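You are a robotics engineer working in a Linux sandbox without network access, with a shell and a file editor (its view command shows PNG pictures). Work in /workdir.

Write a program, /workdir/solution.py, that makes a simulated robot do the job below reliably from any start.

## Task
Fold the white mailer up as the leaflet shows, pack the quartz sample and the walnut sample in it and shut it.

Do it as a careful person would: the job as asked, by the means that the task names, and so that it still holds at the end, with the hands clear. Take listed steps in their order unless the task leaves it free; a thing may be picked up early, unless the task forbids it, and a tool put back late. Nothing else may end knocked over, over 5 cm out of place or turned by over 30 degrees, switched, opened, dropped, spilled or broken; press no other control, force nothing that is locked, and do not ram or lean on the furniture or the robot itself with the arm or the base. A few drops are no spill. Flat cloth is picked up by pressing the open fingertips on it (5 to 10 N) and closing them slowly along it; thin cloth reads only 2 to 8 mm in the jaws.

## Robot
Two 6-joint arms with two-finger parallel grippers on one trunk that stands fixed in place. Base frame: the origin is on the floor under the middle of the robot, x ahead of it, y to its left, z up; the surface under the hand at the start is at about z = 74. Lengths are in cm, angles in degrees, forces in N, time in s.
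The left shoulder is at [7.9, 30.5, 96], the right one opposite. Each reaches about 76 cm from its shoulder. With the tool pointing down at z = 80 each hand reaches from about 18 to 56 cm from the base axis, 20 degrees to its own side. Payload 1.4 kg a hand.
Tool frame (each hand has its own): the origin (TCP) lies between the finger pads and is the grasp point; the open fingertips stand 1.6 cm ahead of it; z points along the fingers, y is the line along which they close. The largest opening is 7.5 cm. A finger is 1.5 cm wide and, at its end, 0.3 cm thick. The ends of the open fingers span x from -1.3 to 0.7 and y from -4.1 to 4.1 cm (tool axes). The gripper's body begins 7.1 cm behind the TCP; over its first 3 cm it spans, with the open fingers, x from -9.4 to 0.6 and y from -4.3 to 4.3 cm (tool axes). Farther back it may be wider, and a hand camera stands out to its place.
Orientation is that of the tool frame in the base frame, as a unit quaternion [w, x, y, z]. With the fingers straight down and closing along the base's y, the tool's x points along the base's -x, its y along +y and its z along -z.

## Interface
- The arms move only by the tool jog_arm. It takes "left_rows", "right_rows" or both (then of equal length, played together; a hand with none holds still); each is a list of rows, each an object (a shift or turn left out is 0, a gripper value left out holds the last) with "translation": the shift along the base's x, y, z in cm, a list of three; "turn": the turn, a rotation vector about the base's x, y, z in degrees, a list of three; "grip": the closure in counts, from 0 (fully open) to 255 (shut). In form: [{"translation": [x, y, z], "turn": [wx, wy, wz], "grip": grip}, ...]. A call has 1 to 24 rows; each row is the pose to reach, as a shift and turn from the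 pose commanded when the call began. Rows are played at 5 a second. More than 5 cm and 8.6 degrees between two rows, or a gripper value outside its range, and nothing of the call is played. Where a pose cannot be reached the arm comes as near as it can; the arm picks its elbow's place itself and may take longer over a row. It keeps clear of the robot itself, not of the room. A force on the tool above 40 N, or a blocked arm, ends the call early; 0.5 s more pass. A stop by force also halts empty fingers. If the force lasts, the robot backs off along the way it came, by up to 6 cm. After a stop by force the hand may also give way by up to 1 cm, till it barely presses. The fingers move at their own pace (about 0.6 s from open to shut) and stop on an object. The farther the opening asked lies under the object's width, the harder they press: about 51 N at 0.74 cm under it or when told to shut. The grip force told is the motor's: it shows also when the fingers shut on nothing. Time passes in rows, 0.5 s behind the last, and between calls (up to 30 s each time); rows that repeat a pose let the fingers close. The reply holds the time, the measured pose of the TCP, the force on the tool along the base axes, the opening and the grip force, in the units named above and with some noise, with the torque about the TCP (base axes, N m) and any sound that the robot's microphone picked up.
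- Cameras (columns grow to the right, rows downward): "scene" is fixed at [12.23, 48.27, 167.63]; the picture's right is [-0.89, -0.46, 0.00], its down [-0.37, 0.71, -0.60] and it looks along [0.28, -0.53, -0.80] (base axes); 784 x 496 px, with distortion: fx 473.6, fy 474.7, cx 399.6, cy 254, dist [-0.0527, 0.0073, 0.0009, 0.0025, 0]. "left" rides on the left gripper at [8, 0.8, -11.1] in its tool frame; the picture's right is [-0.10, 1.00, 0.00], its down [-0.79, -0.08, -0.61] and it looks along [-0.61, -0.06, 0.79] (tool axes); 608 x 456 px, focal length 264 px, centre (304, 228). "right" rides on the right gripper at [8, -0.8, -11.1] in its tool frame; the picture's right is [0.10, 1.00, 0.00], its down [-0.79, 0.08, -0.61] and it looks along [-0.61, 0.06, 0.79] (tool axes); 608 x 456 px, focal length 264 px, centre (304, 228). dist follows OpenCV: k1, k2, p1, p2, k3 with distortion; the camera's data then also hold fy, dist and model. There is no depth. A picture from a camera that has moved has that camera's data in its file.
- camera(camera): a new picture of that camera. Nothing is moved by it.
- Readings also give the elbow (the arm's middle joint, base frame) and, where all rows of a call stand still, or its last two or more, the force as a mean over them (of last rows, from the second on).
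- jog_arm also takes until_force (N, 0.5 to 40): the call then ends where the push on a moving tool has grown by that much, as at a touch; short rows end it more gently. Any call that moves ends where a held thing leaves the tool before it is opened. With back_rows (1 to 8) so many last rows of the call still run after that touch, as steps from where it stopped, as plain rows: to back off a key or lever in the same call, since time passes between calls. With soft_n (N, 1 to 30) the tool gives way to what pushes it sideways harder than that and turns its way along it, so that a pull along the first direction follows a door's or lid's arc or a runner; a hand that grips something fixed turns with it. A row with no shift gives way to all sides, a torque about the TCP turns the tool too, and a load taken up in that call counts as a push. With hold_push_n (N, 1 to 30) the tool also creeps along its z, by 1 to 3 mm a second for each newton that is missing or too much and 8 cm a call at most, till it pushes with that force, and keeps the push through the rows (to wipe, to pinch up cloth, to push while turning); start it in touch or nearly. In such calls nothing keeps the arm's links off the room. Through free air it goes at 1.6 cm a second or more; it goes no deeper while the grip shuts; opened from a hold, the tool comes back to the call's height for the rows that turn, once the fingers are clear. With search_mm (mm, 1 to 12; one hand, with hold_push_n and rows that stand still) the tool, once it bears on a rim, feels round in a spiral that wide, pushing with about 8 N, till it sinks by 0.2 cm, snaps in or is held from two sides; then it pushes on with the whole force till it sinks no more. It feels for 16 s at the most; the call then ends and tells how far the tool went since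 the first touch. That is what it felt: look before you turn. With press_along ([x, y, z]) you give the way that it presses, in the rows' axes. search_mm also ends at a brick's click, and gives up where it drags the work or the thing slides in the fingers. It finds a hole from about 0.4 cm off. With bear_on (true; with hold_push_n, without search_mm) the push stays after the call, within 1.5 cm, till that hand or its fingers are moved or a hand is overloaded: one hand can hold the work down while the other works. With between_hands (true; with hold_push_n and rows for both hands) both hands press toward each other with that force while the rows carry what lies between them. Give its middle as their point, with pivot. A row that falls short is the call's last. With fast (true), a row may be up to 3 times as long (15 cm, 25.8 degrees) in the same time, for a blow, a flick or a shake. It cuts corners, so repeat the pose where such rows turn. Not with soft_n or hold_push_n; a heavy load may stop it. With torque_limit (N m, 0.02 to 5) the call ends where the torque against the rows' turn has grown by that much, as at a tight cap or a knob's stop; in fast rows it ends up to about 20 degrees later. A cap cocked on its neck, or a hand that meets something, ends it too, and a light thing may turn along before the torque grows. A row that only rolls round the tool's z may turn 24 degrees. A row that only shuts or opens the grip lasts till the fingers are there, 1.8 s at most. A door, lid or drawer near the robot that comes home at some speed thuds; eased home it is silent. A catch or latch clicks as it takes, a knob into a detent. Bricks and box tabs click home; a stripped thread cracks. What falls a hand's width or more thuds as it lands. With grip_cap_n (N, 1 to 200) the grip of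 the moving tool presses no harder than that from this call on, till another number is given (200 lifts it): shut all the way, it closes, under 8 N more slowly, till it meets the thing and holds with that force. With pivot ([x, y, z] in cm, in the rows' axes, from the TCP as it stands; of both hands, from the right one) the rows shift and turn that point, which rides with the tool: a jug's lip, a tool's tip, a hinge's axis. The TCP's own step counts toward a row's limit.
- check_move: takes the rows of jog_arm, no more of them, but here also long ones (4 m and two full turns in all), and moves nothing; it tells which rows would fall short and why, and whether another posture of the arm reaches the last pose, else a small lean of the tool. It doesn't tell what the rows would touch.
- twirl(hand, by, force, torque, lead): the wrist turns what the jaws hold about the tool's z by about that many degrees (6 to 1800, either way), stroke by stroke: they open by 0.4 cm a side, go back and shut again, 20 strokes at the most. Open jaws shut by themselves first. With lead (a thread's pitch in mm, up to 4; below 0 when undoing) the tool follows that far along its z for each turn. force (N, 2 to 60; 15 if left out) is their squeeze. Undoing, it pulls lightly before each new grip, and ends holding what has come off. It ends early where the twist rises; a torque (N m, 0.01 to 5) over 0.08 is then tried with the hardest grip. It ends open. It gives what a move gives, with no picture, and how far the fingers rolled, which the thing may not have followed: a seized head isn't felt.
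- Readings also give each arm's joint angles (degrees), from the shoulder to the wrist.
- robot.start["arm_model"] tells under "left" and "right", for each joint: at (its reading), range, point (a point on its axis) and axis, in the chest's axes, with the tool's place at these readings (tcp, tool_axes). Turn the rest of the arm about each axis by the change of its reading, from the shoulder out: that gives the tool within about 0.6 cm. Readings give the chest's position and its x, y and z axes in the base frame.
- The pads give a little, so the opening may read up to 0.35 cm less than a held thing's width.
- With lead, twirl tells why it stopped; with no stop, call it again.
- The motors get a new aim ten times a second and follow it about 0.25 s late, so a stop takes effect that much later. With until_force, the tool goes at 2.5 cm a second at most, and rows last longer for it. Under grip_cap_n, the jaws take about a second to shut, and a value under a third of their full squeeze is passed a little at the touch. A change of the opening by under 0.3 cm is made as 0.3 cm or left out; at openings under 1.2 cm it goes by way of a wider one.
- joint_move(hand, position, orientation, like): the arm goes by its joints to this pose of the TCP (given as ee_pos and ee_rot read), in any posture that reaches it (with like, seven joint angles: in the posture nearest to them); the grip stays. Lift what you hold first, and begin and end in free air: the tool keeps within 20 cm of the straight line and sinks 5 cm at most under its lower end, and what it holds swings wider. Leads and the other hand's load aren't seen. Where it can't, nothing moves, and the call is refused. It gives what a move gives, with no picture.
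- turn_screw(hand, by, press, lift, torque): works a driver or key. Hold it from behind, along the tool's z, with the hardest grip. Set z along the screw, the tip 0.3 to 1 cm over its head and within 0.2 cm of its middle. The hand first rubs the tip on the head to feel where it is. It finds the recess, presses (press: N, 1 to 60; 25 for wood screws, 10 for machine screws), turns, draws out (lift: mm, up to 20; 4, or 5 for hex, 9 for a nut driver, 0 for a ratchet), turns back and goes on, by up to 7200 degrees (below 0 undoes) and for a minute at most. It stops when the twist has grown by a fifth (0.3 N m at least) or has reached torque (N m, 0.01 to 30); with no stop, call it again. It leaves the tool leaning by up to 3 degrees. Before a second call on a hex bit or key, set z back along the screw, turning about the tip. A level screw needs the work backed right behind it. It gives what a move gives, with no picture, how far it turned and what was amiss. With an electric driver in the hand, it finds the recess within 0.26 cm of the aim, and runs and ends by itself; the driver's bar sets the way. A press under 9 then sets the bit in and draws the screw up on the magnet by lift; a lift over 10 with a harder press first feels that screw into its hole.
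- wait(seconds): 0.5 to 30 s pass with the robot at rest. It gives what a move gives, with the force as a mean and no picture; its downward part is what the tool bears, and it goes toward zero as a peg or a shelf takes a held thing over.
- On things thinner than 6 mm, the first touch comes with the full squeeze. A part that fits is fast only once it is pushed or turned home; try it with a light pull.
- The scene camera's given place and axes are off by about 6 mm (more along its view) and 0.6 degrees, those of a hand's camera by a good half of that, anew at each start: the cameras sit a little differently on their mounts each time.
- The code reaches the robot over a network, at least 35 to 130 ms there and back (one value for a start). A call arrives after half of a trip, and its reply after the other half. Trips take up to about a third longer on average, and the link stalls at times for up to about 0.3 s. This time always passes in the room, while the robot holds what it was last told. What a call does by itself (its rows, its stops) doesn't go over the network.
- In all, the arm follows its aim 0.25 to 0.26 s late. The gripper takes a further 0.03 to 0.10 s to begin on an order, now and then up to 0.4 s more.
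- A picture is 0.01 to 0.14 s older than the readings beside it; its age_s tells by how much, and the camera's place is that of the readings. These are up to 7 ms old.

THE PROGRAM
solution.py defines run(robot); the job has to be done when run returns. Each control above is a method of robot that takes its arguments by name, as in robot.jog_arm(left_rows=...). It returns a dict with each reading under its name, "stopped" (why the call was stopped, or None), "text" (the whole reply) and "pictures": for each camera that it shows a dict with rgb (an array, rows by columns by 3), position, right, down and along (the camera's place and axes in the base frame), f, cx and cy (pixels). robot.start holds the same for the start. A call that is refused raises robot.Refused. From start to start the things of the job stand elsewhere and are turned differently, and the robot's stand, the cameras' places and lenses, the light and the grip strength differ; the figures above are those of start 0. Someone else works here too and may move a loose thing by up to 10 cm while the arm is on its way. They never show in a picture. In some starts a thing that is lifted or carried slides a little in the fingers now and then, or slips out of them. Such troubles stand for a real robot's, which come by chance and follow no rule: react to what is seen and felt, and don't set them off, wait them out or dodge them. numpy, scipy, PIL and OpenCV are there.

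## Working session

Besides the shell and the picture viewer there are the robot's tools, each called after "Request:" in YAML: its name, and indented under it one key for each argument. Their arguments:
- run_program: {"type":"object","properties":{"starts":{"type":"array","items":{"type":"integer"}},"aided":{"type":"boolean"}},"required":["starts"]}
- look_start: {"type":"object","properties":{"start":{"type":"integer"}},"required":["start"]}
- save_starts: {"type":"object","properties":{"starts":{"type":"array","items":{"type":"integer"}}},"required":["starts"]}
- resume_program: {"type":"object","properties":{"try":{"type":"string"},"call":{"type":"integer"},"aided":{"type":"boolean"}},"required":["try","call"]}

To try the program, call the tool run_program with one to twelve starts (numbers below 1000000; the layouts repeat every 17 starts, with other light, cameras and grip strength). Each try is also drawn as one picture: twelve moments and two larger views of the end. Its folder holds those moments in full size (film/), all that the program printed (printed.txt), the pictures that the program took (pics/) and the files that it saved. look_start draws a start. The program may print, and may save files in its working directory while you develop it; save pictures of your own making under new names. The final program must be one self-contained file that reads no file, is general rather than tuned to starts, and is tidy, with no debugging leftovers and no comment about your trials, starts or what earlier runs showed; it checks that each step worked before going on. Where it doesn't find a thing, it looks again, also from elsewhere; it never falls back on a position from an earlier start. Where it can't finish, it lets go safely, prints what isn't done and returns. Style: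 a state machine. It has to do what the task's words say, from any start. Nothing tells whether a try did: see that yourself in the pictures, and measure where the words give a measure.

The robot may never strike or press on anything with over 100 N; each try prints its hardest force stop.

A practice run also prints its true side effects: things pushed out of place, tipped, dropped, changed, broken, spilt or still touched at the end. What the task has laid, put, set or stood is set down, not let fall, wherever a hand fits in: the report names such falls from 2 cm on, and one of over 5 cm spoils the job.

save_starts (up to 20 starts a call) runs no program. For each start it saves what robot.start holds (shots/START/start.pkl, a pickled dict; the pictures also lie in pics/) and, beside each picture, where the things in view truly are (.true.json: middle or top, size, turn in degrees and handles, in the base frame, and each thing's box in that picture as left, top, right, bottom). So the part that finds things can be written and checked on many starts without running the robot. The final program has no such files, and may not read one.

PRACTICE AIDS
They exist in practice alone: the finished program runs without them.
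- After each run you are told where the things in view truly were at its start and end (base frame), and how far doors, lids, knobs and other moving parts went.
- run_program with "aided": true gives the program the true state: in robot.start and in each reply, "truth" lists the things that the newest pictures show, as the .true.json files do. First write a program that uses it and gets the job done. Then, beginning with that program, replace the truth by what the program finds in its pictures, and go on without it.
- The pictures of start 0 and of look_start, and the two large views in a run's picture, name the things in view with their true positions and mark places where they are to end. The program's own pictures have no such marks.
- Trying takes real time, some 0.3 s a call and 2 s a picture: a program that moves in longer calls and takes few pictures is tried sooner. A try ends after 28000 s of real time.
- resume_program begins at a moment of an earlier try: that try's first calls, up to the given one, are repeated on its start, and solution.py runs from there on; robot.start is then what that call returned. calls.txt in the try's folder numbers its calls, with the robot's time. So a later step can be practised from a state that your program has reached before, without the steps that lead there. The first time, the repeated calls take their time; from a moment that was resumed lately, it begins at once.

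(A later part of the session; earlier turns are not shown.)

```bash
cd /workdir; cat runs/057_start21/out.txt | cut -c1-230
```

```text
[0 t=0 w0.0] *explore: [48.4, -5.3, 74.1] y31.0 t0 
SAVE 0
      seen [48.5 -5.3 74.2] y31.1 t0  (0.96 of 2086)
[53 t=112] seen: [48.4, -5.3, 74.1] y31.0 t0 
[53 t=112] samples [(array([45, 41.5]), 32), (array([47.5, -39]), 16)] edge 33.4: [48.4, -5.3, 74.1] y31.0 t0 
[53 t=112 w1.6] *clear_samples: [48.4, -5.3, 74.1] y31.0 t0 
SAVE 53
[61 t=126] taken: [48.4, -5.3, 74.1] y31.0 t0  | l s[-0 0 0] F[-0 1 2] o4.96
     q[41.1, 33.1] in[13.5 36.7 0.8] t0 w[47.5, -38.9] in[-18.1 -28.3 0.8] t0
[63 t=131] down: [48.4, -5.3, 74.1] y31.0 t0  | l s[-0.1 -0 -0.1] F[-0 0 0] o4.96
     q[42.0, 50.0] in[23 50.7 0.8] t0 w[47.5, -38.9] in[-18.1 -28.3 0.8] t0
[69 t=140] taken: [48.4, -5.3, 74.1] y31.0 t0  | r s[0 0 -0.1] F[1 -0 2] o4.9
     q[42.0, 50.0] in[23 50.7 0.8] t0 w[47.5, -38.9] in[-18.1 -28.3 0.8] t0
[71 t=144] down: [48.4, -5.3, 74.1] y31.0 t0  | r s[-0.1 -0 -0.2] F[2 -1 6] o4.9
     q[42.0, 50.0] in[23 50.7 0.8] t0 w[42.0, -49.9] in[-28.5 -34.9 0.8] t0
[73 t=147 w2.4] *drag_blank: [48.4, -5.3, 74.1] y31.0 t0 
SAVE 73
      seen [48.5 -5.3 74.2] y31.1 t0  (0.95 of 557)
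[78 t=154] seen: [48.4, -5.3, 74.1] y31.0 t0 
[81 t=164] pressed: [48.4, -5.3, 74.2] y31.0 t0  | l s[0 0.1 -0.5] F[-1 1 6] o0.0 | r s[0 -0 -0.5] F[-2 -1 8] o0.0
[82 t=166] short [array([-0.14, 1.32, -0]), array([0.267, 1.64, -0])]: [48.9, 0.9, 74.2] y31.0 t0  | l s[-0.1 1.3 -0.5] F[-5 -2 5] o0.0 | r s[0.3 1.6 -0.4] F[-2 -6 11] o0.0
[83 t=168] short [array([-0.189, 0.00475, -0]), array([0.167, 0.173, -0])]: [48.9, 2.1, 74.2] y31.0 t0  | l s[-0.3 1.3 -0.5] F[1 -3 8] o0.0 | r s[0.4 1.8 -0.4] F[-2 -6 9] o0.0
      seen [49 2 74.2] y30.8 t0  (0.96 of 554)
[89 t=175] seen: [48.9, 2.1, 74.2] y31.0 t0 
[92 t=185] pressed: [48.9, 2.1, 74.2] y31.0 t0  | l s[0.1 0 -0.5] F[0 -0 4] o0.0 | r s[0.1 0 -0.5] F[-2 -4 16] o0.0
[93 t=189] short [array([-2.16, 0.0645, -0]), array([1.38, 0.0634, -0])]: [51.5, 6.7, 74.2] y72.0 t0  | l s[-2.2 0.1 -0.5] F[5 0 7] o0.0 | r s[1.4 0.1 -0.5] F[-6 -3 10] o0.0
[94 t=190] short [array([-0.347, 0.307, -0]), array([-0.634, -0.457, -0])]: [51.5, 7.3, 74.2] y79.0 t0  | l s[-2.5 0.4 -0.5] F[6 -1 6] o0.0 | r s[0.7 -0.4 -0.5] F[-7 -1 7] o0.0
[95 t=192] short [array([-0.248, 0.13, -0]), array([-0.607, -0.439, -0])]: [51.5, 7.3, 74.2] y79.0 t0  | l s[-2.8 0.5 -0.5] F[5 -1 5] o0.0 | r s[0.1 -0.8 -0.5] F[1 1 7] o0.0
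[96 t=193] short [array([0.0515, 0.11, -0]), array([-0.536, -0.368, -0])]: [51.4, 7.3, 74.2] y79.0 t0  | l s[-2.7 0.6 -0.5] F[6 -1 5] o0.0 | r s[-0.4 -1.2 -0.7] F[4 4 4] o0.0
      seen [51.5 7.2 74.2] y79.1 t0  (0.95 of 504)
[102 t=202] seen: [51.4, 7.3, 74.2] y79.0 t0 
[105 t=212] pressed: [51.4, 7.3, 74.1] y79.0 t0  | l s[0 0 -0.4] F[-4 0 5] o0.0 | r s[0.1 -0 -0.5] F[-4 -4 13] o0.0
[106 t=216] short [array([-2.17, -0.127, -0]), array([1.08, -0.159, -0])]: [51.2, 10.7, 74.1] y117.0 t0  | l s[-2.2 -0.1 -0.5] F[4 0 4] o0.0 | r s[1.1 -0.2 -0.5] F[-6 -3 6] o0.0
[107 t=217] short [array([-0.294, 0.33, -0]), array([-0.182, -0.439, -0])]: [50.7, 11.0, 74.2] y123.0 t0  | l s[-2.5 0.2 -0.6] F[6 -1 6] o0.0 | r s[0.9 -0.6 -0.5] F[-7 -2 5] o0.0
      seen [50.7 10.9 74.2] y122.6 t0  (0.96 of 519)
[113 t=226] seen: [50.7, 11.0, 74.2] y123.0 t0 
[116 t=236] pressed: [50.7, 11.0, 74.2] y123.0 t0  | l s[0 0.1 -0.4] F[-5 -0 4] o0.0 | r s[-0 -0.1 -0.5] F[1 -1 8] o0.0
[117 t=239] short [array([-2.51, -0.0253, -0]), array([1.43, 0.131, -0])]: [48.9, 12.1, 74.2] y156.0 t0  | l s[-2.5 -0 -0.5] F[5 1 9] o0.0 | r s[1.4 0.1 -0.4] F[-7 -2 8] o0.0
[118 t=241] short [array([-0.0603, 0.226, -0]), array([-0.43, -0.254, -0])]: [48.2, 12.4, 74.2] y163.0 t0  | l s[-2.6 0.2 -0.5] F[4 0 6] o0.0 | r s[1 -0.1 -0.5] F[-7 -2 4] o0.0
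      seen [48.2 12.3 74.2] y162.5 t0  (0.93 of 562)
[124 t=250] seen: [48.2, 12.4, 74.2] y163.0 t0 
[127 t=259] pressed: [48.2, 12.4, 74.2] y163.0 t0  | l s[0 0.1 -0.5] F[-1 -1 7] o0.0 | r s[0 -0.2 -0.4] F[2 1 9] o0.0
[128 t=261] short [array([-2.69, -0.286, -0]), array([1.21, -0.0239, -0])]: [46.8, 11.5, 74.2] y172.0 t0  | l s[-2.7 -0.3 -0.5] F[5 1 8] o0.0 | r s[1.2 -0 -0.4] F[-6 -1 5] o0.0
[129 t=263] short [array([-0.125, 0.431, -0]), array([-0.028, -0.167, -0])]: [45.8, 11.4, 74.2] y177.0 t0  | l s[-2.8 0.1 -0.5] F[5 0 8] o0.0 | r s[1.2 -0.2 -0.4] F[-8 -2 6] o0.0
      seen [45.8 11.3 74.2] y177.3 t0  (0.93 of 575)
[135 t=272] seen: [45.8, 11.4, 74.2] y177.0 t0 
[135 t=272 w5.3] *take_front: [45.8, 11.4, 74.2] y177.0 t0 
SAVE 135
      seen [45.9 11.5 74.2] y177.3 t0  (0.91 of 347)
[140 t=281] seen: [45.8, 11.4, 74.2] y177.0 t0 
      seen [45.3 11.5 77.5] y177.2 t14 o+=-7 (0.89 of 295)
[144 t=283] seen: [45.2, 11.4, 77.5] y177.0 t14 o+=-8
[146 t=288] pinched: [45.2, 11.3, 76.9] y177.0 t11 front=19 o+=-12 | l s[0.4 0.4 -0.8] F[1 0 1] o0.22 | r s[0.1 0 -0.3] F[-0 1 4] o0.0
      seen [45.8 11.3 74.7] y176.0 t5 front=19 back=5 (0.88 of 459)
[152 t=295] seen: [45.6, 11.2, 74.8] y176.0 t6 back=5 front=18
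[152 t=295 w5.9] *start_back: [45.6, 11.2, 74.8] y176.0 t6 back=5 front=18
SAVE 152
      seen [41.4 11.7 74.6] y-178.2 t4 front=19 back=4 (0.89 of 451)
[157 t=300] seen: [41.4, 11.5, 74.6] y-178.0 t4 back=4 front=19
[159 t=308] pinned: [41.4, 11.5, 74.6] y-178.0 t4 back=4 front=19 | l s[0.2 0.3 -0.6] F[1 -0 0] o0.22 | r s[0.1 -0.4 -1.2] F[-2 -2 6] o0.0
[161 t=319] swung 96: [41.7, 5.7, 79.8] y-178.0 t92 front=8 | l s[0 -0.5 -0.1] F[-4 3 -2] o0.22 | r s[0.1 -0.5 -1.2] F[-1 -1 6] o0.0
      seen [41.6 11.1 74.7] y-178.3 t6 front=14 back=46 (0.86 of 197)
[167 t=327] seen: [41.6, 11.2, 74.6] y-178.0 t4 back=44 front=19
[167 t=327 w7.0] *raise_back: [41.6, 11.2, 74.6] y-178.0 t4 back=44 front=19
SAVE 167
[172 t=348] held: [41.7, 11.3, 74.1] y-178.0 t0 be-=-25 back=147 front=26 be+=-25 | l s[-0 -0.1 -0.2] F[-2 4 4] o0.22 | r s[0.2 0.1 -1.3] F[-0 -6 10] o0.0
      seen [41.8 11.2 74.2] y-178.1 t0 front=26 back=84 (0.80 of 303)
[178 t=359] seen: [41.6, 11.1, 74.1] y-178.0 t0 be-=-10 back=84 front=26 be+=-10 o+=-2
[183 t=383] held: [41.7, 11.2, 74.1] y-178.0 t0 be-=-41 back=152 front=26 be+=-41 o+=-2? | l s[-0 -0.1 -0.3] F[-1 4 4] o0.22 | r s[0.2 -0.1 -1.5] F[-0 -8 12] o0.0
      seen [41.7 11.2 74.2] y-178.1 t0 front=26 (0.73 of 380)
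[189 t=394] seen: [41.6, 11.1, 74.1] y-178.0 t0 be-=-18 front=25 be+=-18 o+=-2
[189 t=394 w9.4] *start_front: [41.6, 11.1, 74.1] y-178.0 t0 be-=-18 front=25 be+=-18 o+=-2
SAVE 189
      seen [41.7 10.9 74.2] y-178.5 t0 front=59 (0.74 of 474)
[201 t=428] seen: [41.6, 10.9, 74.1] y-178.0 t0 be-=-18 front=60 be+=-18 o+=-2
[201 t=428 w10.4] *raise_front: [41.6, 10.9, 74.1] y-178.0 t0 be-=-18 front=60 be+=-18 o+=-2
SAVE 201
      seen [41.6 10.9 74.2] y-178.1 t0 front=60 (0.82 of 134)
[207 t=440] seen: [41.6, 10.9, 74.1] y-178.0 t0 be-=-18 front=60 be+=-18 o+=-2
[210 t=445] upright: [41.6, 10.9, 74.2] y-179.0 t0 be-=-18 front=99 be+=-18 o+=-2 | l s[0.1 -0.1 -0.2] F[-2 2 2] o0.26 | r s[0.1 0.1 -0.2] F[-1 -2 1] o0.0
[214 t=461] held: [41.6, 10.8, 74.1] y-179.0 t0 be-=-18 fe-=-27 back=101 front=148 be+=-18 o+=-2 | l s[0.1 -0.3 -0.8] F[0 7 11] o5.06 | r s[0 0.4 0.1] F[-1 -6 2] o0.0
      seen [41.7 10.8 74.2] y-178.7 t0  (0.69 of 534)
[222 t=477] seen: [41.7, 10.9, 74.1] y-178.0 t0 be-=-18 fe-=-11 be+=-18 o+=-2 fe+=-11
[222 t=477 w11.5] *fold_ears: [41.7, 10.9, 74.1] y-178.0 t0 be-=-18 fe-=-11 be+=-18 o+=-2 fe+=-11
SAVE 222
      seen [41.6 10.9 74.2] y-178.4 t0  (0.73 of 301)
[230 t=502] seen: [41.7, 10.9, 74.1] y-178.0 t0 be-=-18? fe-=-11 be+=-18 o+=-2 fe+=-11
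      seen [40.7 4 74.2] y-91.0 t0  (0.71 of 414)
[240 t=521] seen: [40.6, 4.1, 74.1] y-91.0 t0 be-=-18 fe-=-11 be+=-18 fe+=-11
      seen [40.6 4.1 74.2] y-90.9 t0  (0.71 of 339)
[244 t=524] seen: [40.6, 4.1, 74.1] y-91.0 t0 be-=-18 fe-=-11 be+=-18? fe+=-11
[254 t=553] held: [40.8, 3.9, 74.2] y-91.0 t0 be-=-18? fe-=-11 back=78 be+=148 fe+=-11 | l s[-0 0.2 -0.5] F[-2 4 13] o0.26 | r s[0.3 0 0.1] F[-1 -2 2] o0.0
[260 t=577] held: [40.8, 3.9, 74.2] y-91.0 t0 be-=-18? fe-=-11 back=78 fe+=148 | l s[-0 0.2 -0.5] F[-2 3 12] o0.26 | r s[-0.2 0.1 0] F[2 -0 -0] o0.0
      seen [40.9 3.7 74.2] y-91.3 t0 back=78 (0.83 of 481)
[269 t=591] seen: [40.8, 3.6, 74.1] y-91.0 t0 be-=-18 fe-=-11 back=78
      seen [40.9 3.7 74.2] y-91.3 t0 back=78 (0.78 of 336)
[273 t=596] seen: [40.8, 3.6, 74.1] y-91.0 t0 be-=-18? fe-=-11 back=78
[284 t=627] held: [40.9, 3.8, 74.1] y-91.0 t0 be-=155 fe-=-11 back=76 | l s[0.2 -0 -0] F[-0 0 1] o0.0 | r s[0 -0.2 -0.6] F[-3 -4 14] o0.26
[290 t=651] held: [41.0, 3.8, 74.2] y-92.0 t0 fe-=148 back=76 | l s[-0.3 -0.2 0] F[-2 1 1] o0.0 | r s[-0 -0.3 -0.6] F[-2 -4 13] o0.26
      seen [41.2 3.9 74.2] y-91.8 t0 back=76 (0.90 of 513)
[299 t=664] seen: [41.1, 4.0, 74.2] y-92.0 t0 back=76
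[299 t=664 w16.6] *make_sides: [41.1, 4.0, 74.2] y-92.0 t0 back=76
SAVE 299
      seen [41.1 4 74.2] y-91.8 t0 back=76 (0.88 of 376)
[303 t=669] seen: [41.1, 4.0, 74.2] y-92.0 t0 back=76
[312 t=688] nudged: [41.2, 4.0, 74.2] y-92.0 t0  | l s[0 0 0.1] F[5 0 -1] o0.0 | r s[0.1 -0.1 -0.6] F[-2 -6 14] o0.26
[318 t=704] lowered: [41.4, 4.2, 74.2] y-92.0 t0 i-=8 o-=20 | l s[-0.1 -0.2 0.1] F[1 2 -2] o0.0 | r s[-0.2 -0.3 -0.7] F[-1 -5 12] o0.26
[321 t=714] upright: [41.5, 4.2, 74.1] y-92.0 t0 i-=12 | l s[-0.3 -0.3 0.1] F[0 3 2] o5.6 | r s[-0.2 -0.3 -0.7] F[-1 -4 11] o0.26
[322 t=719] bend 120: [41.5, 4.2, 74.2] y-92.0 t0 i-=16 | l s[-0.5 -0.6 -0.1] F[-2 2 1] o4.93 | r s[-0.2 -0.3 -0.7] F[-1 -4 12] o0.26
[323 t=724] bend 160: [41.5, 4.2, 74.1] y-92.0 t0 i-=57 | l s[-0.6 -0.1 -0.3] F[-2 2 3] o3.04 | r s[-0.2 -0.3 -0.7] F[-2 -5 11] o0.26
[324 t=726] pinched: [41.5, 4.2, 74.1] y-92.0 t0 i-=79 | l s[-0.6 0.7 -0.5] F[-3 5 11] o2.14 | r s[-0.2 -0.3 -0.7] F[-1 -4 10] o0.26
   ! 325 stopped in row 3 (left hand): the held thing left the tool; the commanded pose is now the  {'heard': 'click, click'}
[327 t=731] light: [41.4, 4.2, 74.2] y-92.0 t0 i-=99 | l s[-0.1 -0.6 0] F[1 2 -0] o0.9 | r s[-0.2 -0.4 -0.8] F[-0 -2 3] o0.26
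[328 t=733] dragged: [41.4, 4.2, 74.2] y-92.0 t0 i-=99 | l s[-0.1 -0.5 -0.5] F[-7 4 16] o0.9 | r s[-0.2 -0.4 -0.8] F[0 -1 2] o0.26
[331 t=737] above: [41.4, 4.2, 74.2] y-92.0 t0 i-=98 | l s[-0.1 0.1 0] F[-1 2 -1] o0.0 | r s[-0.2 -0.4 -0.8] F[0 -1 4] o0.26
[337 t=746] seated: [41.4, 4.2, 74.1] y-92.0 t0  | l s[0 -0 -0.8] F[-7 2 26] o0.0 | r s[-0.2 -0.4 -0.8] F[1 -1 1] o0.26
      seen [41.4 4.4 74.2] y-91.9 t0  (0.87 of 478)
[346 t=758] seen: [41.3, 4.5, 74.1] y-92.0 t0 
      seen [41.4 4.4 74.2] y-91.9 t0  (0.83 of 431)
[350 t=762] seen: [41.3, 4.5, 74.1] y-92.0 t0 
[361 t=785] lowered: [41.4, 4.3, 74.2] y-92.0 t1 o+=23 r+=9 i+=8 | l s[0.1 0.3 -0.6] F[-3 8 15] o0.26 | r s[-0.2 -0.2 -0.5] F[1 -1 -2] o0.0
[364 t=794] upright: [41.4, 4.2, 74.2] y-92.0 t0 r+=36 i+=12 | l s[0.1 0.3 -0.6] F[-1 6 14] o0.26 | r s[-0.4 0.2 -0.4] F[1 -4 2] o5.6
[365 t=799] bend 120: [41.5, 4.3, 74.2] y-92.0 t0 r+=96 i+=11 | l s[0 0.3 -0.7] F[-2 6 15] o0.26 | r s[-0.6 0.5 -0.6] F[-1 -6 3] o4.8
[366 t=804] bend 160: [41.5, 4.3, 74.1] y-92.0 t0 r+=99 i+=54 | l s[0 0.3 -0.6] F[-2 6 14] o0.26 | r s[-0.6 0.1 -0.9] F[-2 -4 4] o2.88
[367 t=806] pinched: [41.5, 4.3, 74.1] y-92.0 t0 i+=71 | l s[0 0.3 -0.7] F[-2 7 15] o0.26 | r s[-0.6 -0.7 -1.2] F[-1 -3 11] o2.11
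[369 t=810] light: [41.5, 4.2, 74.2] y-92.0 t0 r+=77 | l s[0.1 0.3 -0.7] F[-2 6 14] o0.26 | r s[-0.6 0 -0.7] F[0 -4 -2] o1.76
[370 t=811] dragged: [41.5, 4.2, 74.1] y-92.0 t0 r+=77 | l s[0 0.3 -0.6] F[-2 6 14] o0.26 | r s[-0.6 0.1 -1.3] F[-1 -4 11] o1.76
[371 t=812] dragged: [41.5, 4.2, 74.1] y-92.0 t0 r+=77 | l s[0 0.3 -0.6] F[-1 5 14] o0.26 | r s[-0.6 0.1 -1.6] F[-7 -5 21] o1.76
[372 t=814] dragged: [41.5, 4.2, 74.1] y-92.0 t0 r+=77 | l s[0 0.3 -0.6] F[-1 6 14] o0.26 | r s[-0.7 0.1 -1.8] F[-7 -5 24] o1.82
[375 t=819] light: [41.4, 4.0, 74.2] y-92.0 t0 r+=70 i+=110 | l s[0.1 0.5 -0.7] F[-1 4 14] o0.26 | r s[-0.4 0.6 -0.7] F[2 -4 -1] o0.9
[376 t=820] dragged: [41.4, 4.0, 74.1] y-92.0 t0 r+=70 i+=110 | l s[0 0.5 -0.7] F[-3 7 14] o0.26 | r s[-0.4 0.6 -1.2] F[-4 -7 13] o0.9
[377 t=821] dragged: [41.4, 4.0, 74.1] y-92.0 t0 r+=70 i+=110 | l s[0 0.5 -0.7] F[-3 6 13] o0.26 | r s[-0.4 0.6 -1.5] F[-5 -7 21] o0.9
[378 t=823] dragged: [41.4, 4.0, 74.1] y-92.0 t0 r+=71 i+=109 | l s[0 0.5 -0.7] F[-3 6 13] o0.26 | r s[-0.4 0.7 -1.8] F[-7 -6 29] o0.9
[381 t=828] light: [41.4, 3.9, 74.2] y-92.0 t0 r+=69 i+=111 | l s[0.1 0.5 -0.7] F[-2 5 14] o0.26 | r s[-0.4 0 -0.6] F[1 -2 0] o0.9
[382 t=829] dragged: [41.4, 3.9, 74.1] y-92.0 t0 r+=70 i+=110 | l s[0.1 0.5 -0.7] F[-1 5 13] o0.26 | r s[-0.4 0.1 -1.2] F[-4 -4 14] o0.9
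[383 t=830] dragged: [41.4, 3.9, 74.1] y-92.0 t0 r+=76 i+=104 | l s[0.1 0.5 -0.6] F[-2 4 12] o0.26 | r s[-0.4 0.1 -1.5] F[-7 -4 20] o0.9
   ! 384  {'heard': 'click, click'}
[384 t=832] dragged: [41.4, 3.9, 74.1] y-92.0 t0 r+=80 i+=101 | l s[0.1 0.5 -0.6] F[-1 4 12] o0.26 | r s[-0.5 0.3 -1.7] F[-7 -4 23] o0.93
[387 t=836] above: [41.4, 3.8, 74.2] y-92.0 t0 r+=79 i+=100 | l s[0 0.7 -0.7] F[-2 1 10] o0.26 | r s[-0.2 -0.2 -0.6] F[0 -1 0] o0.0
[395 t=847] seated: [41.4, 3.8, 74.1] y-92.0 t0 r+=85 i+=95 | l s[0 0.7 -0.7] F[-1 2 10] o0.26 | r s[-0.2 -0.2 -1.3] F[-4 -2 13] o0.0
      seen [41.6 3.3 74.2] y-92.9 t0 fe+=84 be+=84 (0.80 of 501)
[404 t=859] seen: [41.4, 3.4, 74.1] y-92.0 t0 r+=85 i+=95
[404 t=859 w23.1] *pack_samples: [41.4, 3.4, 74.1] y-92.0 t0 r+=85 i+=95
SAVE 404
      seen [41.5 3.4 74.2] y-92.9 t0 fe+=83 be+=83 (0.76 of 396)
[408 t=864] seen: [41.4, 3.4, 74.1] y-92.0 t0 r+=85 i+=95
      seen [47.9 -2.3 74.2] y-52.6 t0 fe+=83 be+=83 (0.77 of 508)
[418 t=880] seen: [47.8, -2.2, 74.1] y-52.0 t0 r+=85 i+=95
[420 t=888] plan 0.18: [47.8, -2.2, 74.1] y-52.0 t0 r+=85 i+=95
[423 t=895] plan 0.18: [47.8, -2.2, 74.1] y-52.0 t0 r+=85? i+=95?
[425 t=899] taken: [47.8, -2.2, 74.1] y-52.0 t0 r+=85? i+=95? | l s[0.1 0.2 -0.1] F[-1 -0 4] o4.96
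     q[42.0, 49.4] in[-44.2 27.2 0.8] t0 w[42.0, -49.9] in[34 -33.9 0.8] t0
[428 t=910] down: [47.9, -2.3, 74.1] y-52.0 t0 r+=85 i+=95 | l s[0.1 -0 -0.2] F[-4 2 8] o4.96
     q[46.4, -1.1] in[-1.9 -0.4 1] t0 w[42.0, -49.9] in[33.9 -34 0.8] t0
      seen [47.8 -2.4 74.2] y-51.4 t0 fe+=83 be+=83 (0.78 of 535)
[436 t=929] seen: [47.6, -2.4, 74.1] y-51.0 t0 r+=85 i+=95
      seen [47.6 -2.5 74.2] y-51.2 t0 fe+=83 be+=83 (0.74 of 430)
[440 t=934] seen: [47.6, -2.4, 74.1] y-51.0 t0 r+=85 i+=95
      seen [48.2 2.7 74.2] y-127.7 t0 fe+=83 be+=83 fe-=85 (0.83 of 593)
[450 t=950] seen: [48.2, 2.8, 74.1] y-127.0 t0 r+=85 i+=95
[452 t=958] plan 0.23: [48.2, 2.8, 74.1] y-127.0 t0 r+=85 i+=95
[454 t=963] plan 0.23: [48.2, 2.8, 74.1] y-127.0 t0 r+=85? i+=95?
[456 t=967] taken: [48.2, 2.8, 74.1] y-127.0 t0 r+=85? i+=95? | r s[-0.2 -0.3 -0.8] F[-0 -0 2] o4.9
     q[49.0, 4.4] in[-1.8 -0.3 1] t0 w[42.0, -49.7] in[45.7 26.6 0.8] t0
[459 t=978] down: [48.2, 2.8, 74.1] y-127.0 t0 r+=85 i+=95 | r s[-0.1 -0.3 -0.8] F[0 -1 2] o4.9
     q[49.0, 4.4] in[-1.8 -0.3 1] t0 w[47.2, 2.3] in[1 -0.5 2.8] t0
      seen [48.2 2.7 74.2] y-127.6 t0 fe+=83 be+=83 fe-=84 (0.85 of 475)
[467 t=996] seen: [48.2, 2.8, 74.1] y-127.0 t0 r+=85 i+=95
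[467 t=996 w25.7] *fold_wings: [48.2, 2.8, 74.1] y-127.0 t0 r+=85 i+=95
SAVE 467
* q[49.0, 4.4] in[-1.8 -0.3 1] t0 w[47.3, 2.3] in[0.9 -0.4 2.8] t0
      seen [48.3 2.9 74.2] y-127.7 t0 fe+=83 be+=84 fe-=85 (0.74 of 395)
[471 t=999] seen: [48.2, 2.8, 74.1] y-127.0 t0 r+=85 i+=95?
      seen [40.9 0.1 74.2] y-91.2 t0 fe+=83 be+=83 fe-=84 (0.79 of 413)
[481 t=1016] seen: [40.8, 0.1, 74.1] y-91.0 t0 r+=84 i+=95?
      seen [40.9 0 74.2] y-91.0 t0 fe+=83 be+=83 fe-=84 (0.71 of 282)
[485 t=1020] seen: [40.8, 0.1, 74.1] y-91.0 t0 r+=84 i+=95
[496 t=1053] held: [40.6, 0.0, 74.1] y-92.0 t0 w-=160 lid=-4 r+=84 i+=95 | l s[0.3 0.1 -0.1] F[-2 2 1] o0.0 | r s[0.2 -0.1 -0.7] F[-0 -3 8] o0.26
      seen [40.5 -0.1 74.2] y-92.0 t0 lid=-2 fe+=82 be+=83 fe-=84 w-=95 (0.79 of 435)
[506 t=1070] seen: [40.4, 0.0, 74.1] y-92.0 t0 w-=94 r+=84 i+=95?
      seen [40.4 -0.1 74.2] y-91.9 t0 lid=-2 fe+=82 be+=83 fe-=84 w-=94 (0.74 of 401)
[510 t=1074] seen: [40.4, 0.0, 74.1] y-92.0 t0 w-=94 r+=84 i+=95?
[520 t=1105] held: [40.6, -0.1, 74.1] y-92.0 t0 w-=94? lid=-4 w+=162 r+=84 i+=95 | l s[-0 0.1 -0.5] F[-0 6 14] o0.26 | r s[-0 -0.4 -0.7] F[-2 -1 1] o0.0
      seen [40.6 -0.2 74.2] y-92.0 t0 lid=-2 fe+=82 be+=83 w+=97 fe-=83 w-=95 (0.80 of 468)
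[530 t=1124] seen: [40.5, -0.1, 74.1] y-92.0 t0 w-=94 w+=96 r+=84 i+=95?
[530 t=1124 w29.7] *lower_lid: [40.5, -0.1, 74.1] y-92.0 t0 w-=94 w+=96 r+=84 i+=95?
SAVE 530
      seen [40.5 -0.3 74.2] y-92.0 t0 lid=-2 fe+=81 be+=83 w+=97 fe-=83 w-=94 (0.76 of 446)
[534 t=1129] seen: [40.5, -0.1, 74.1] y-92.0 t0 w-=94 w+=96 r+=84 i+=95?
      seen [41.4 3.6 74.2] y-140.3 t0 lid=-2 fe+=82 be+=84 w+=97 fe-=84 w-=94 (0.82 of 543)
[544 t=1144] seen: [41.4, 3.6, 74.1] y-140.0 t0 w-=94 w+=96 r+=84 i+=95
      seen [41.5 3.6 74.2] y-140.4 t0 lid=-2 fe+=83 be+=84 w+=95 fe-=84 w-=94 (0.81 of 493)
[549 t=1154] seen: [41.4, 3.6, 74.1] y-140.0 t0 w-=94 w+=96 r+=84 i+=95
      seen [42 6.7 74.2] y-179.8 t0 lid=-2 fe+=82 be+=83 w+=96 fe-=84 w-=94 (0.88 of 403)
[559 t=1171] seen: [41.9, 6.7, 74.1] y-180.0 t0 w-=94 w+=96 r+=84 i+=95
      seen [41.9 6.6 74.2] y-179.7 t0 lid=-2 fe+=81 be+=83 w+=96 fe-=84 w-=94 (0.81 of 217)
[564 t=1181] seen: [41.9, 6.7, 74.1] y-180.0 t0 w-=94 w+=96 r+=84 i+=95
[565 t=1182] stopped: [41.9, 6.5, 74.1] y-179.0 t0 w-=94 w+=96 r+=84 i+=95 | l s[-0.1 -0 -0] F[0 2 1] o0.0 | r s[-0 -0.2 -0.8] F[-1 -2 1] o0.0
[567 t=1190] lid 62: [41.9, 6.5, 74.1] y-179.0 t0 w-=94 lid=56 w+=96 r+=84 i+=95 | l s[-0.1 -0 -0] F[-1 1 0] o0.0 | r s[-0.1 -0.6 -1.1] F[-5 -3 2] o0.0
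[570 t=1200] down: [41.9, 6.5, 74.1] y-179.0 t0 w-=94 lid=82 w+=96 r+=84 i+=95 | l s[-0.2 0.2 -0.2] F[-1 -0 1] o0.0 | r s[-0.3 -0.8 -1.1] F[-3 -2 1] o0.0
      seen [42 6.5 74.2] y-179.7 t0 lid=49 fe+=81 be+=83 w+=97 fe-=84 w-=95 (0.86 of 477)
[576 t=1211] seen: [41.9, 6.5, 74.1] y-179.0 t0 w-=94 lid=50 w+=96 r+=84 i+=95
[576 t=1211 w31.9] *crease_tuck: [41.9, 6.5, 74.1] y-179.0 t0 w-=94 lid=50 w+=96 r+=84 i+=95
SAVE 576
      seen [41.9 6.3 74.2] y-179.8 t0 lid=49 fe+=81 be+=84 w+=97 fe-=84 w-=95 (0.82 of 363)
[580 t=1216] seen: [41.9, 6.5, 74.1] y-179.0 t0 w-=94 lid=50 w+=96 r+=84 i+=95
[583 t=1221] [49 0 0]: [41.9, 6.5, 74.1] y-179.0 t0 w-=94 lid=50 w+=96 r+=84 i+=95 | l s[0.1 0.1 -0.1] F[0 1 2] o5.06 | r s[-0 -0.2 -0.8] F[-1 -1 0] o5.95
[584 t=1223] [88  0  0]: [41.9, 6.5, 74.1] y-179.0 t0 w-=94 lid=86 tuck=2 w+=96 r+=84 i+=95 | l s[0.2 -0.1 -0.3] F[0 -0 2] o5.06 | r s[-0 -0.2 -0.8] F[-1 -1 1] o5.95
[585 t=1225] [87 40  0]: [41.9, 6.5, 74.3] y-179.0 t1 w-=94 lid=87 tuck=33 w+=96 r+=84 i+=95 | l s[0.2 -0.5 -0.4] F[-2 2 6] o5.06 | r s[-0 -0.2 -0.8] F[-0 -1 1] o5.95
[586 t=1226] [83 50 28]: [42.0, 6.5, 74.1] y-179.0 t0 w-=94 lid=87 tuck=39 w+=96 r+=84 i+=95 | l s[0.2 -0.9 0.1] F[2 3 2] o5.06 | r s[-0.1 -0.2 -0.7] F[-1 -0 1] o5.95
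[587 t=1228] [68 70 32]: [42.0, 6.4, 74.1] y-179.0 t0 w-=94 lid=80 tuck=42 w+=96 r+=84 i+=95 | l s[0.3 -2 0.6] F[2 6 -0] o5.06 | r s[-0.1 -0.1 -0.7] F[-2 -6 4] o5.98
[588 t=1230] [55 90 32]: [42.0, 6.4, 74.1] y-179.0 t0 w-=94 lid=59 tuck=89 w+=96 r+=84 i+=95 | l s[0.2 -1.2 0.5] F[0 4 -0] o5.06 | r s[-0.1 -0.1 -0.7] F[-2 -4 2] o5.98
[589 t=1232] [ 44 108  32]: [42.0, 6.4, 74.1] y-179.0 t0 w-=94 lid=48 tuck=107 w+=96 r+=84 i+=95 | l s[0.2 -1.1 0.5] F[-1 4 -1] o5.06 | r s[-0.1 -0.1 -0.7] F[-1 -3 2] o5.98
[590 t=1236] held: [42.0, 6.4, 74.1] y-179.0 t0 w-=94 lid=47 tuck=108 w+=96 r+=84 i+=95 | l s[0.2 -0.9 0.4] F[-0 3 -0] o5.06 | r s[-0.1 -0.1 -0.7] F[-1 -4 3] o5.98
      seen [42.1 6.4 74.2] y-179.5 t0 lid=53 tuck=53 fe+=80 be+=84 w+=97 fe-=84 w-=95 (0.75 of 245)
[595 t=1241] seen: [42.0, 6.4, 74.1] y-179.0 t0 w-=94? lid=53 tuck=62 w+=96 r+=84 i+=95?
* [595] misfit [0.1 -0] -0 {'tuck': -9} share 0.75
[595 t=1241 w32.8] *tuck_in: [42.0, 6.4, 74.1] y-179.0 t0 w-=94? lid=53 tuck=62 w+=96 r+=84 i+=95?
SAVE 595
[597 t=1250] [53 53 4 2]: [42.0, 6.4, 74.1] y-179.0 t0 w-=94? lid=53 tuck=62 w+=96 r+=84 i+=95? | l s[-0 0.1 -0.2] F[-0 0 1] o5.34 | r s[-0.1 -0.2 -0.7] F[-1 -1 1] o5.95
[598 t=1252] [52 82 4 2]: [42.0, 6.4, 74.1] y-179.0 t0 w-=94? lid=55 tuck=77 w+=96 r+=84 i+=95? | l s[-0 -0 -0.2] F[-0 2 2] o6.24 | r s[-0.1 -0.2 -0.7] F[-0 -2 1] o5.95
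[599 t=1254] [52 100 4 2]: [42.0, 6.4, 74.1] y-179.0 t0 w-=94? lid=55 tuck=95 w+=96 r+=84 i+=95? | l s[-0 -0.2 -0.1] F[-2 2 2] o5.95 | r s[-0.1 -0.2 -0.7] F[-1 -2 2] o5.95
[600 t=1256] [50 110 4 1]: [42.0, 6.4, 74.1] y-179.0 t0 w-=94? lid=54 tuck=107 w+=96 r+=84 i+=95? | l s[0 -0.2 -0.1] F[0 4 1] o5.38 | r s[-0.1 -0.2 -0.7] F[-1 -4 2] o5.95
[601 t=1258] [52 110 4 0]: [42.0, 6.4, 74.1] y-179.0 t0 w-=94? lid=53 tuck=111 w+=96 r+=84 i+=95? | l s[0.1 -0.1 0.1] F[-3 3 2] o4.06 | r s[-0.1 -0.2 -0.7] F[-1 -3 2] o5.95
[602 t=1259] [60 109 4 0]: [42.0, 6.4, 74.1] y-179.0 t0 w-=94? lid=62 tuck=108 w+=96 r+=84 i+=95? | l s[0.1 -0.1 -0.1] F[-2 2 2] o3.49 | r s[-0.1 -0.2 -0.7] F[-0 -3 1] o5.95
[603 t=1261] [68 105 3 0]: [42.0, 6.4, 74.1] y-179.0 t0 w-=94? lid=71 tuck=104 w+=96 r+=84 i+=95? | l s[0.1 -0.1 -0] F[-3 1 2] o2.91 | r s[-0.1 -0.2 -0.7] F[-1 -3 1] o5.95
[604 t=1263] let go: [42.0, 6.5, 74.1] y-179.0 t0 w-=94? lid=71 tuck=103 w+=96 r+=84 i+=95? | l s[0 0.2 0.2] F[2 -1 -2] o4.86 | r s[-0.1 -0.2 -0.7] F[-1 -2 1] o5.95
      seen [42.1 6.5 74.2] y-179.9 t0 lid=69 tuck=98 fe+=80 be+=84 w+=97 fe-=84 w-=95 (0.76 of 296)
[608 t=1267] seen: [42.0, 6.5, 74.1] y-179.0 t0 w-=94? lid=71 tuck=103 w+=96 r+=84 i+=95
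[608 t=1267 w33.8] *press_lid: [42.0, 6.5, 74.1] y-179.0 t0 w-=94? lid=71 tuck=103 w+=96 r+=84 i+=95
SAVE 608
[618 t=1289] pressed: [42.0, 6.5, 74.1] y-179.0 t0 w-=94? lid=92 tuck=88 w+=96 r+=84 i+=95 | l s[0.2 0.3 -1.1] F[3 1 17] o0.0 | r s[-0.1 -0.2 -0.7] F[-0 -2 2] o5.95
      seen [42.1 6.5 74.2] y-179.5 t0 lid=90 tuck=86 fe+=79 be+=84 w+=97 fe-=84 w-=95 (0.76 of 429)
[624 t=1300] seen: [42.0, 6.5, 74.1] y-179.0 t0 w-=94? lid=92 tuck=88 w+=96 r+=84 i+=95
[630 t=1324 w35.2] *end: [42.0, 6.5, 74.1] y-179.0 t0 w-=94? lid=92 tuck=88? w+=96 r+=84 i+=95? | l s[-0 0.3 -0.1] F[1 0 -0] o0.0 | r s[-0.1 -0.4 -0.6] F[1 -1 0] o5.95
* q[43.8, 6.8] in[-1.8 -0.3 1] t0 w[41.1, 7.0] in[0.9 -0.5 2.8] t0
```

```bash
cd /workdir; cat runs/059_start2/out.txt | cut -c1-200; ls dev; cat dev/c19.py 2>/dev/null | head -40
```

```text
right hand would fall short: row 1, 2, 3, 4, 5, 6, 7, 8, 9, 10, 11, 12, 13, 14, 15, 16, 17, 18, 19, 20, 21, 22, 23, 24 (row 1: joint 4 at its end (1 is at the shoulder); short by 0.7 cm and 2.0 degree
* 90 15 0 99.0(5.6 b71 nb) 99.0(5.5 b71)
* 90 15 12 99.0(6.2 b71) 99.0(6.1 b71)
* 90 15 24 99.0(6.6 b71) 99.0(6.5 b71)
* 90 25 0 99.0(5.5 b71 nb) 99.0(5.4 b71 nb)
* 90 25 12 19.6(3.5 b51) 19.3(3.2 b51)
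* 90 25 24 19.6(3.4 b51) 19.3(3.1 b51)
* 90 30 0 99.0(5.5 b71 nb) 99.0(5.4 b74 nb)
* 90 30 12 19.6(4.3 b51) 18.7(3.4 b51)
* 90 30 24 19.6(4.2 b51) 19.0(3.6 b51)
* 90 35 0 99.0(5.5 b71 nb) 99.0(5.1 b74 nb)
* 90 35 12 99.0(5.5 b71 nb) 18.4(3.9 b51)
* 90 35 24 19.3(4.6 b51) 18.4(3.7 b51)
* 90 40 0 99.0(5.4 b71 nb) 99.0(4.8 b74 nb)
* 90 40 12 99.0(5.5 b71 nb) 99.0(5.0 b74 nb)
* 90 40 24 19.3(5.0 b3) 17.8(3.9 b51)
* 60 15 0 99.0(3.7 b35) 99.0(3.7 b35)
* 60 15 12 99.0(4.4 b35) 99.0(4.1 b35)
* 60 15 24 99.0(4.5 b35) 99.0(4.0 b35)
* 60 25 0 99.0(4.9 b35 nb) 99.0(4.8 b35 nb)
* 60 25 12 99.0(6.0 b71) 99.0(6.0 b71)
* 60 25 24 99.0(6.5 b71) 99.0(6.3 b35)
* 60 30 0 99.0(5.4 b35 nb) 99.0(5.3 b35 nb)
* 60 30 12 20.2(3.3 b15) 99.0(5.5 b71)
* 60 30 24 99.0(6.4 b71) 99.0(6.3 b71)
* 60 35 0 99.0(5.5 b71 nb) 99.0(5.4 b71 nb)
* 60 35 12 99.0(5.5 b71 nb) 19.9(3.6 b35)
* 60 35 24 19.6(3.8 b15) 19.9(3.7 b35)
* 60 40 0 99.0(5.5 b71 nb) 99.0(5.1 b74 nb)
* 60 40 12 99.0(5.5 b71 nb) 99.0(5.3 b74 nb)
* 60 40 24 19.3(4.2 b8) 18.7(3.8 b35)
* 120 15 0 99.0(5.6 b71 nb) 99.0(5.5 b71)
* 120 15 12 19.9(2.1 b59) 19.9(1.3 b59)
* 120 15 24 19.9(0.7 b59) 19.9(0.6 b59)
* 120 25 0 99.0(5.5 b71 nb) 99.0(5.4 b74 nb)
* 120 25 12 19.3(3.8 b59) 18.7(2.6 b59)
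* 120 25 24 19.3(2.3 b59) 18.7(1.7 b59)
* 120 30 0 99.0(5.5 b71 nb) 99.0(5.1 b74 nb)
* 120 30 12 19.3(4.5 b51) 18.4(3.6 b59)
* 120 30 24 19.3(3.5 b59) 18.4(2.6 b59)
* 120 35 0 99.0(5.4 b71 nb) 99.0(4.8 b74 nb)
* 120 35 12 99.0(5.5 b71 nb) 18.1(4.1 b51)
* 120 35 24 19.0(4.4 b59) 17.8(3.2 b59)
* 120 40 0 99.0(5.3 b74 nb) 99.0(4.5 b74 nb)
* 120 40 12 99.0(5.4 b71 nb) 99.0(4.7 b74 nb)
* 120 40 24 19.0(4.8 b3) 17.5(4.1 b59)
* 180 15 0 99.0(4.7 b59 nb) 15.7(0.5 b59)
* 180 15 12 16.6(1.6 b6) 15.7(0.1 b59)
* 180 15 24 16.6(1.6 b6) 99.0(2.3 b59)
* 180 25 0 99.0(5.5 b71 nb) 99.0(4.4 b59 nb)
* 180 25 12 99.0(5.8 b71 nb) 14.8(0.7 b59)
* 180 25 24 16.6(2.3 b6) 15.4(-0.4 b59)
* 180 30 0 99.0(5.4 b71 nb) 99.0(4.8 b74 nb)
* 180 30 12 99.0(5.4 b71 nb) 99.0(4.8 b74 nb)
* 180 30 24 16.3(2.4 b6) 14.8(-0.3 b59)
* 180 35 0 99.0(5.2 b73 nb) 99.0(4.4 b74 nb)
* 180 35 12 99.0(5.2 b73 nb) 99.0(4.5 b74 nb)
* 180 35 24 99.0(5.8 b71 nb) 14.5(-0.2 b59)
* 180 40 0 99.0(4.9 b74 nb) 99.0(4.0 b74 nb)
* 180 40 12 99.0(4.9 b73 nb) 99.0(4.1 b74 nb)
* 180 40 24 99.0(4.9 b73 nb) 99.0(4.1 b74 nb)
aid.py
aid2.py
base.py
bench.py
c1.py
c10.py
c11.py
c12.py
c13.py
c14.py
c15.py
c16.py
c17.py
c18.py
c19.py
c2.py
c3.py
c4.py
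c5.py
c6.py
c7.py
c8.py
c9.py
caldata.pkl
cam.py
dbg.py
dbg2.py
dry.py
e1.py
e2.py
e3.py
e4.py
e5.py
ed.py
kin.py
lab.py
lab2.py
mkstate.py
mont.py
o2.py
o3.py
off.py
rig.py
shape.py
sim.py
def main(robot):
    J = make(robot, Job); rig = J.rig; J.edge = 18.4; J.mailer = Mailer.lying(30.1, 18, 181); at = J.crosswise()
    rig.move({'left': [pose((30, 50, 98), np.diag([-1., 1, -1]))]})
    rig.move({'right': [pose((34, 0, 95), rotation(Z*50) @ np.diag([-1., 1, -1]))]})
    first = True
    for camera, lean, tilt in itertools.product((90, 60, 120, 180), (15, 25, 30, 35, 40), (0, 12, 24)):
        res = []
        for z in (1.8, -1.0):
            xs = 20.2 - .3 * np.arange(23)
            tools = [at.hand((-6, 3, z + 6), (lean, tilt), camera)] + [at.hand((x - 30.1, 3, z), (lean, tilt), camera) for x in xs]
            s = rig.command['right']; C = [rig.as_command('right', t) for t in tools]
            r = robot.check_move(right_rows=[{'translation': (c[:3, 3] - s[:3, 3]).tolist(), 'turn': rotation_vector(c[:3, :3] @ s[:3, :3].T).tolist(), 'grip': 255} for c in C])
            if first: out(r['text'][:700]); first = False
            m = re.findall(r'rows? (\d+)', r['text']); k = min(map(int, m)) if m else 25
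            x = xs[min(k - 3, 22)] if k > 2 else 99
            q = rig.arm('right').joints(at.hand((min(x, 25) - 30.1, 3, z), (lean, tilt), camera)); B = rig.arm('right').balls(q, 0)
            d = np.linalg.norm(np.maximum(np.maximum(ROBOT_DECK[0] - B, B - ROBOT_DECK[1]), 0), axis=-1) - BALL_RADIUS
            res.append(f"{x:.1f}({d.min():.1f} b{d.argmin()}{'' if 'body' in r['text'] else ' nb'})")
        out('*', camera, lean, tilt, *res)
```

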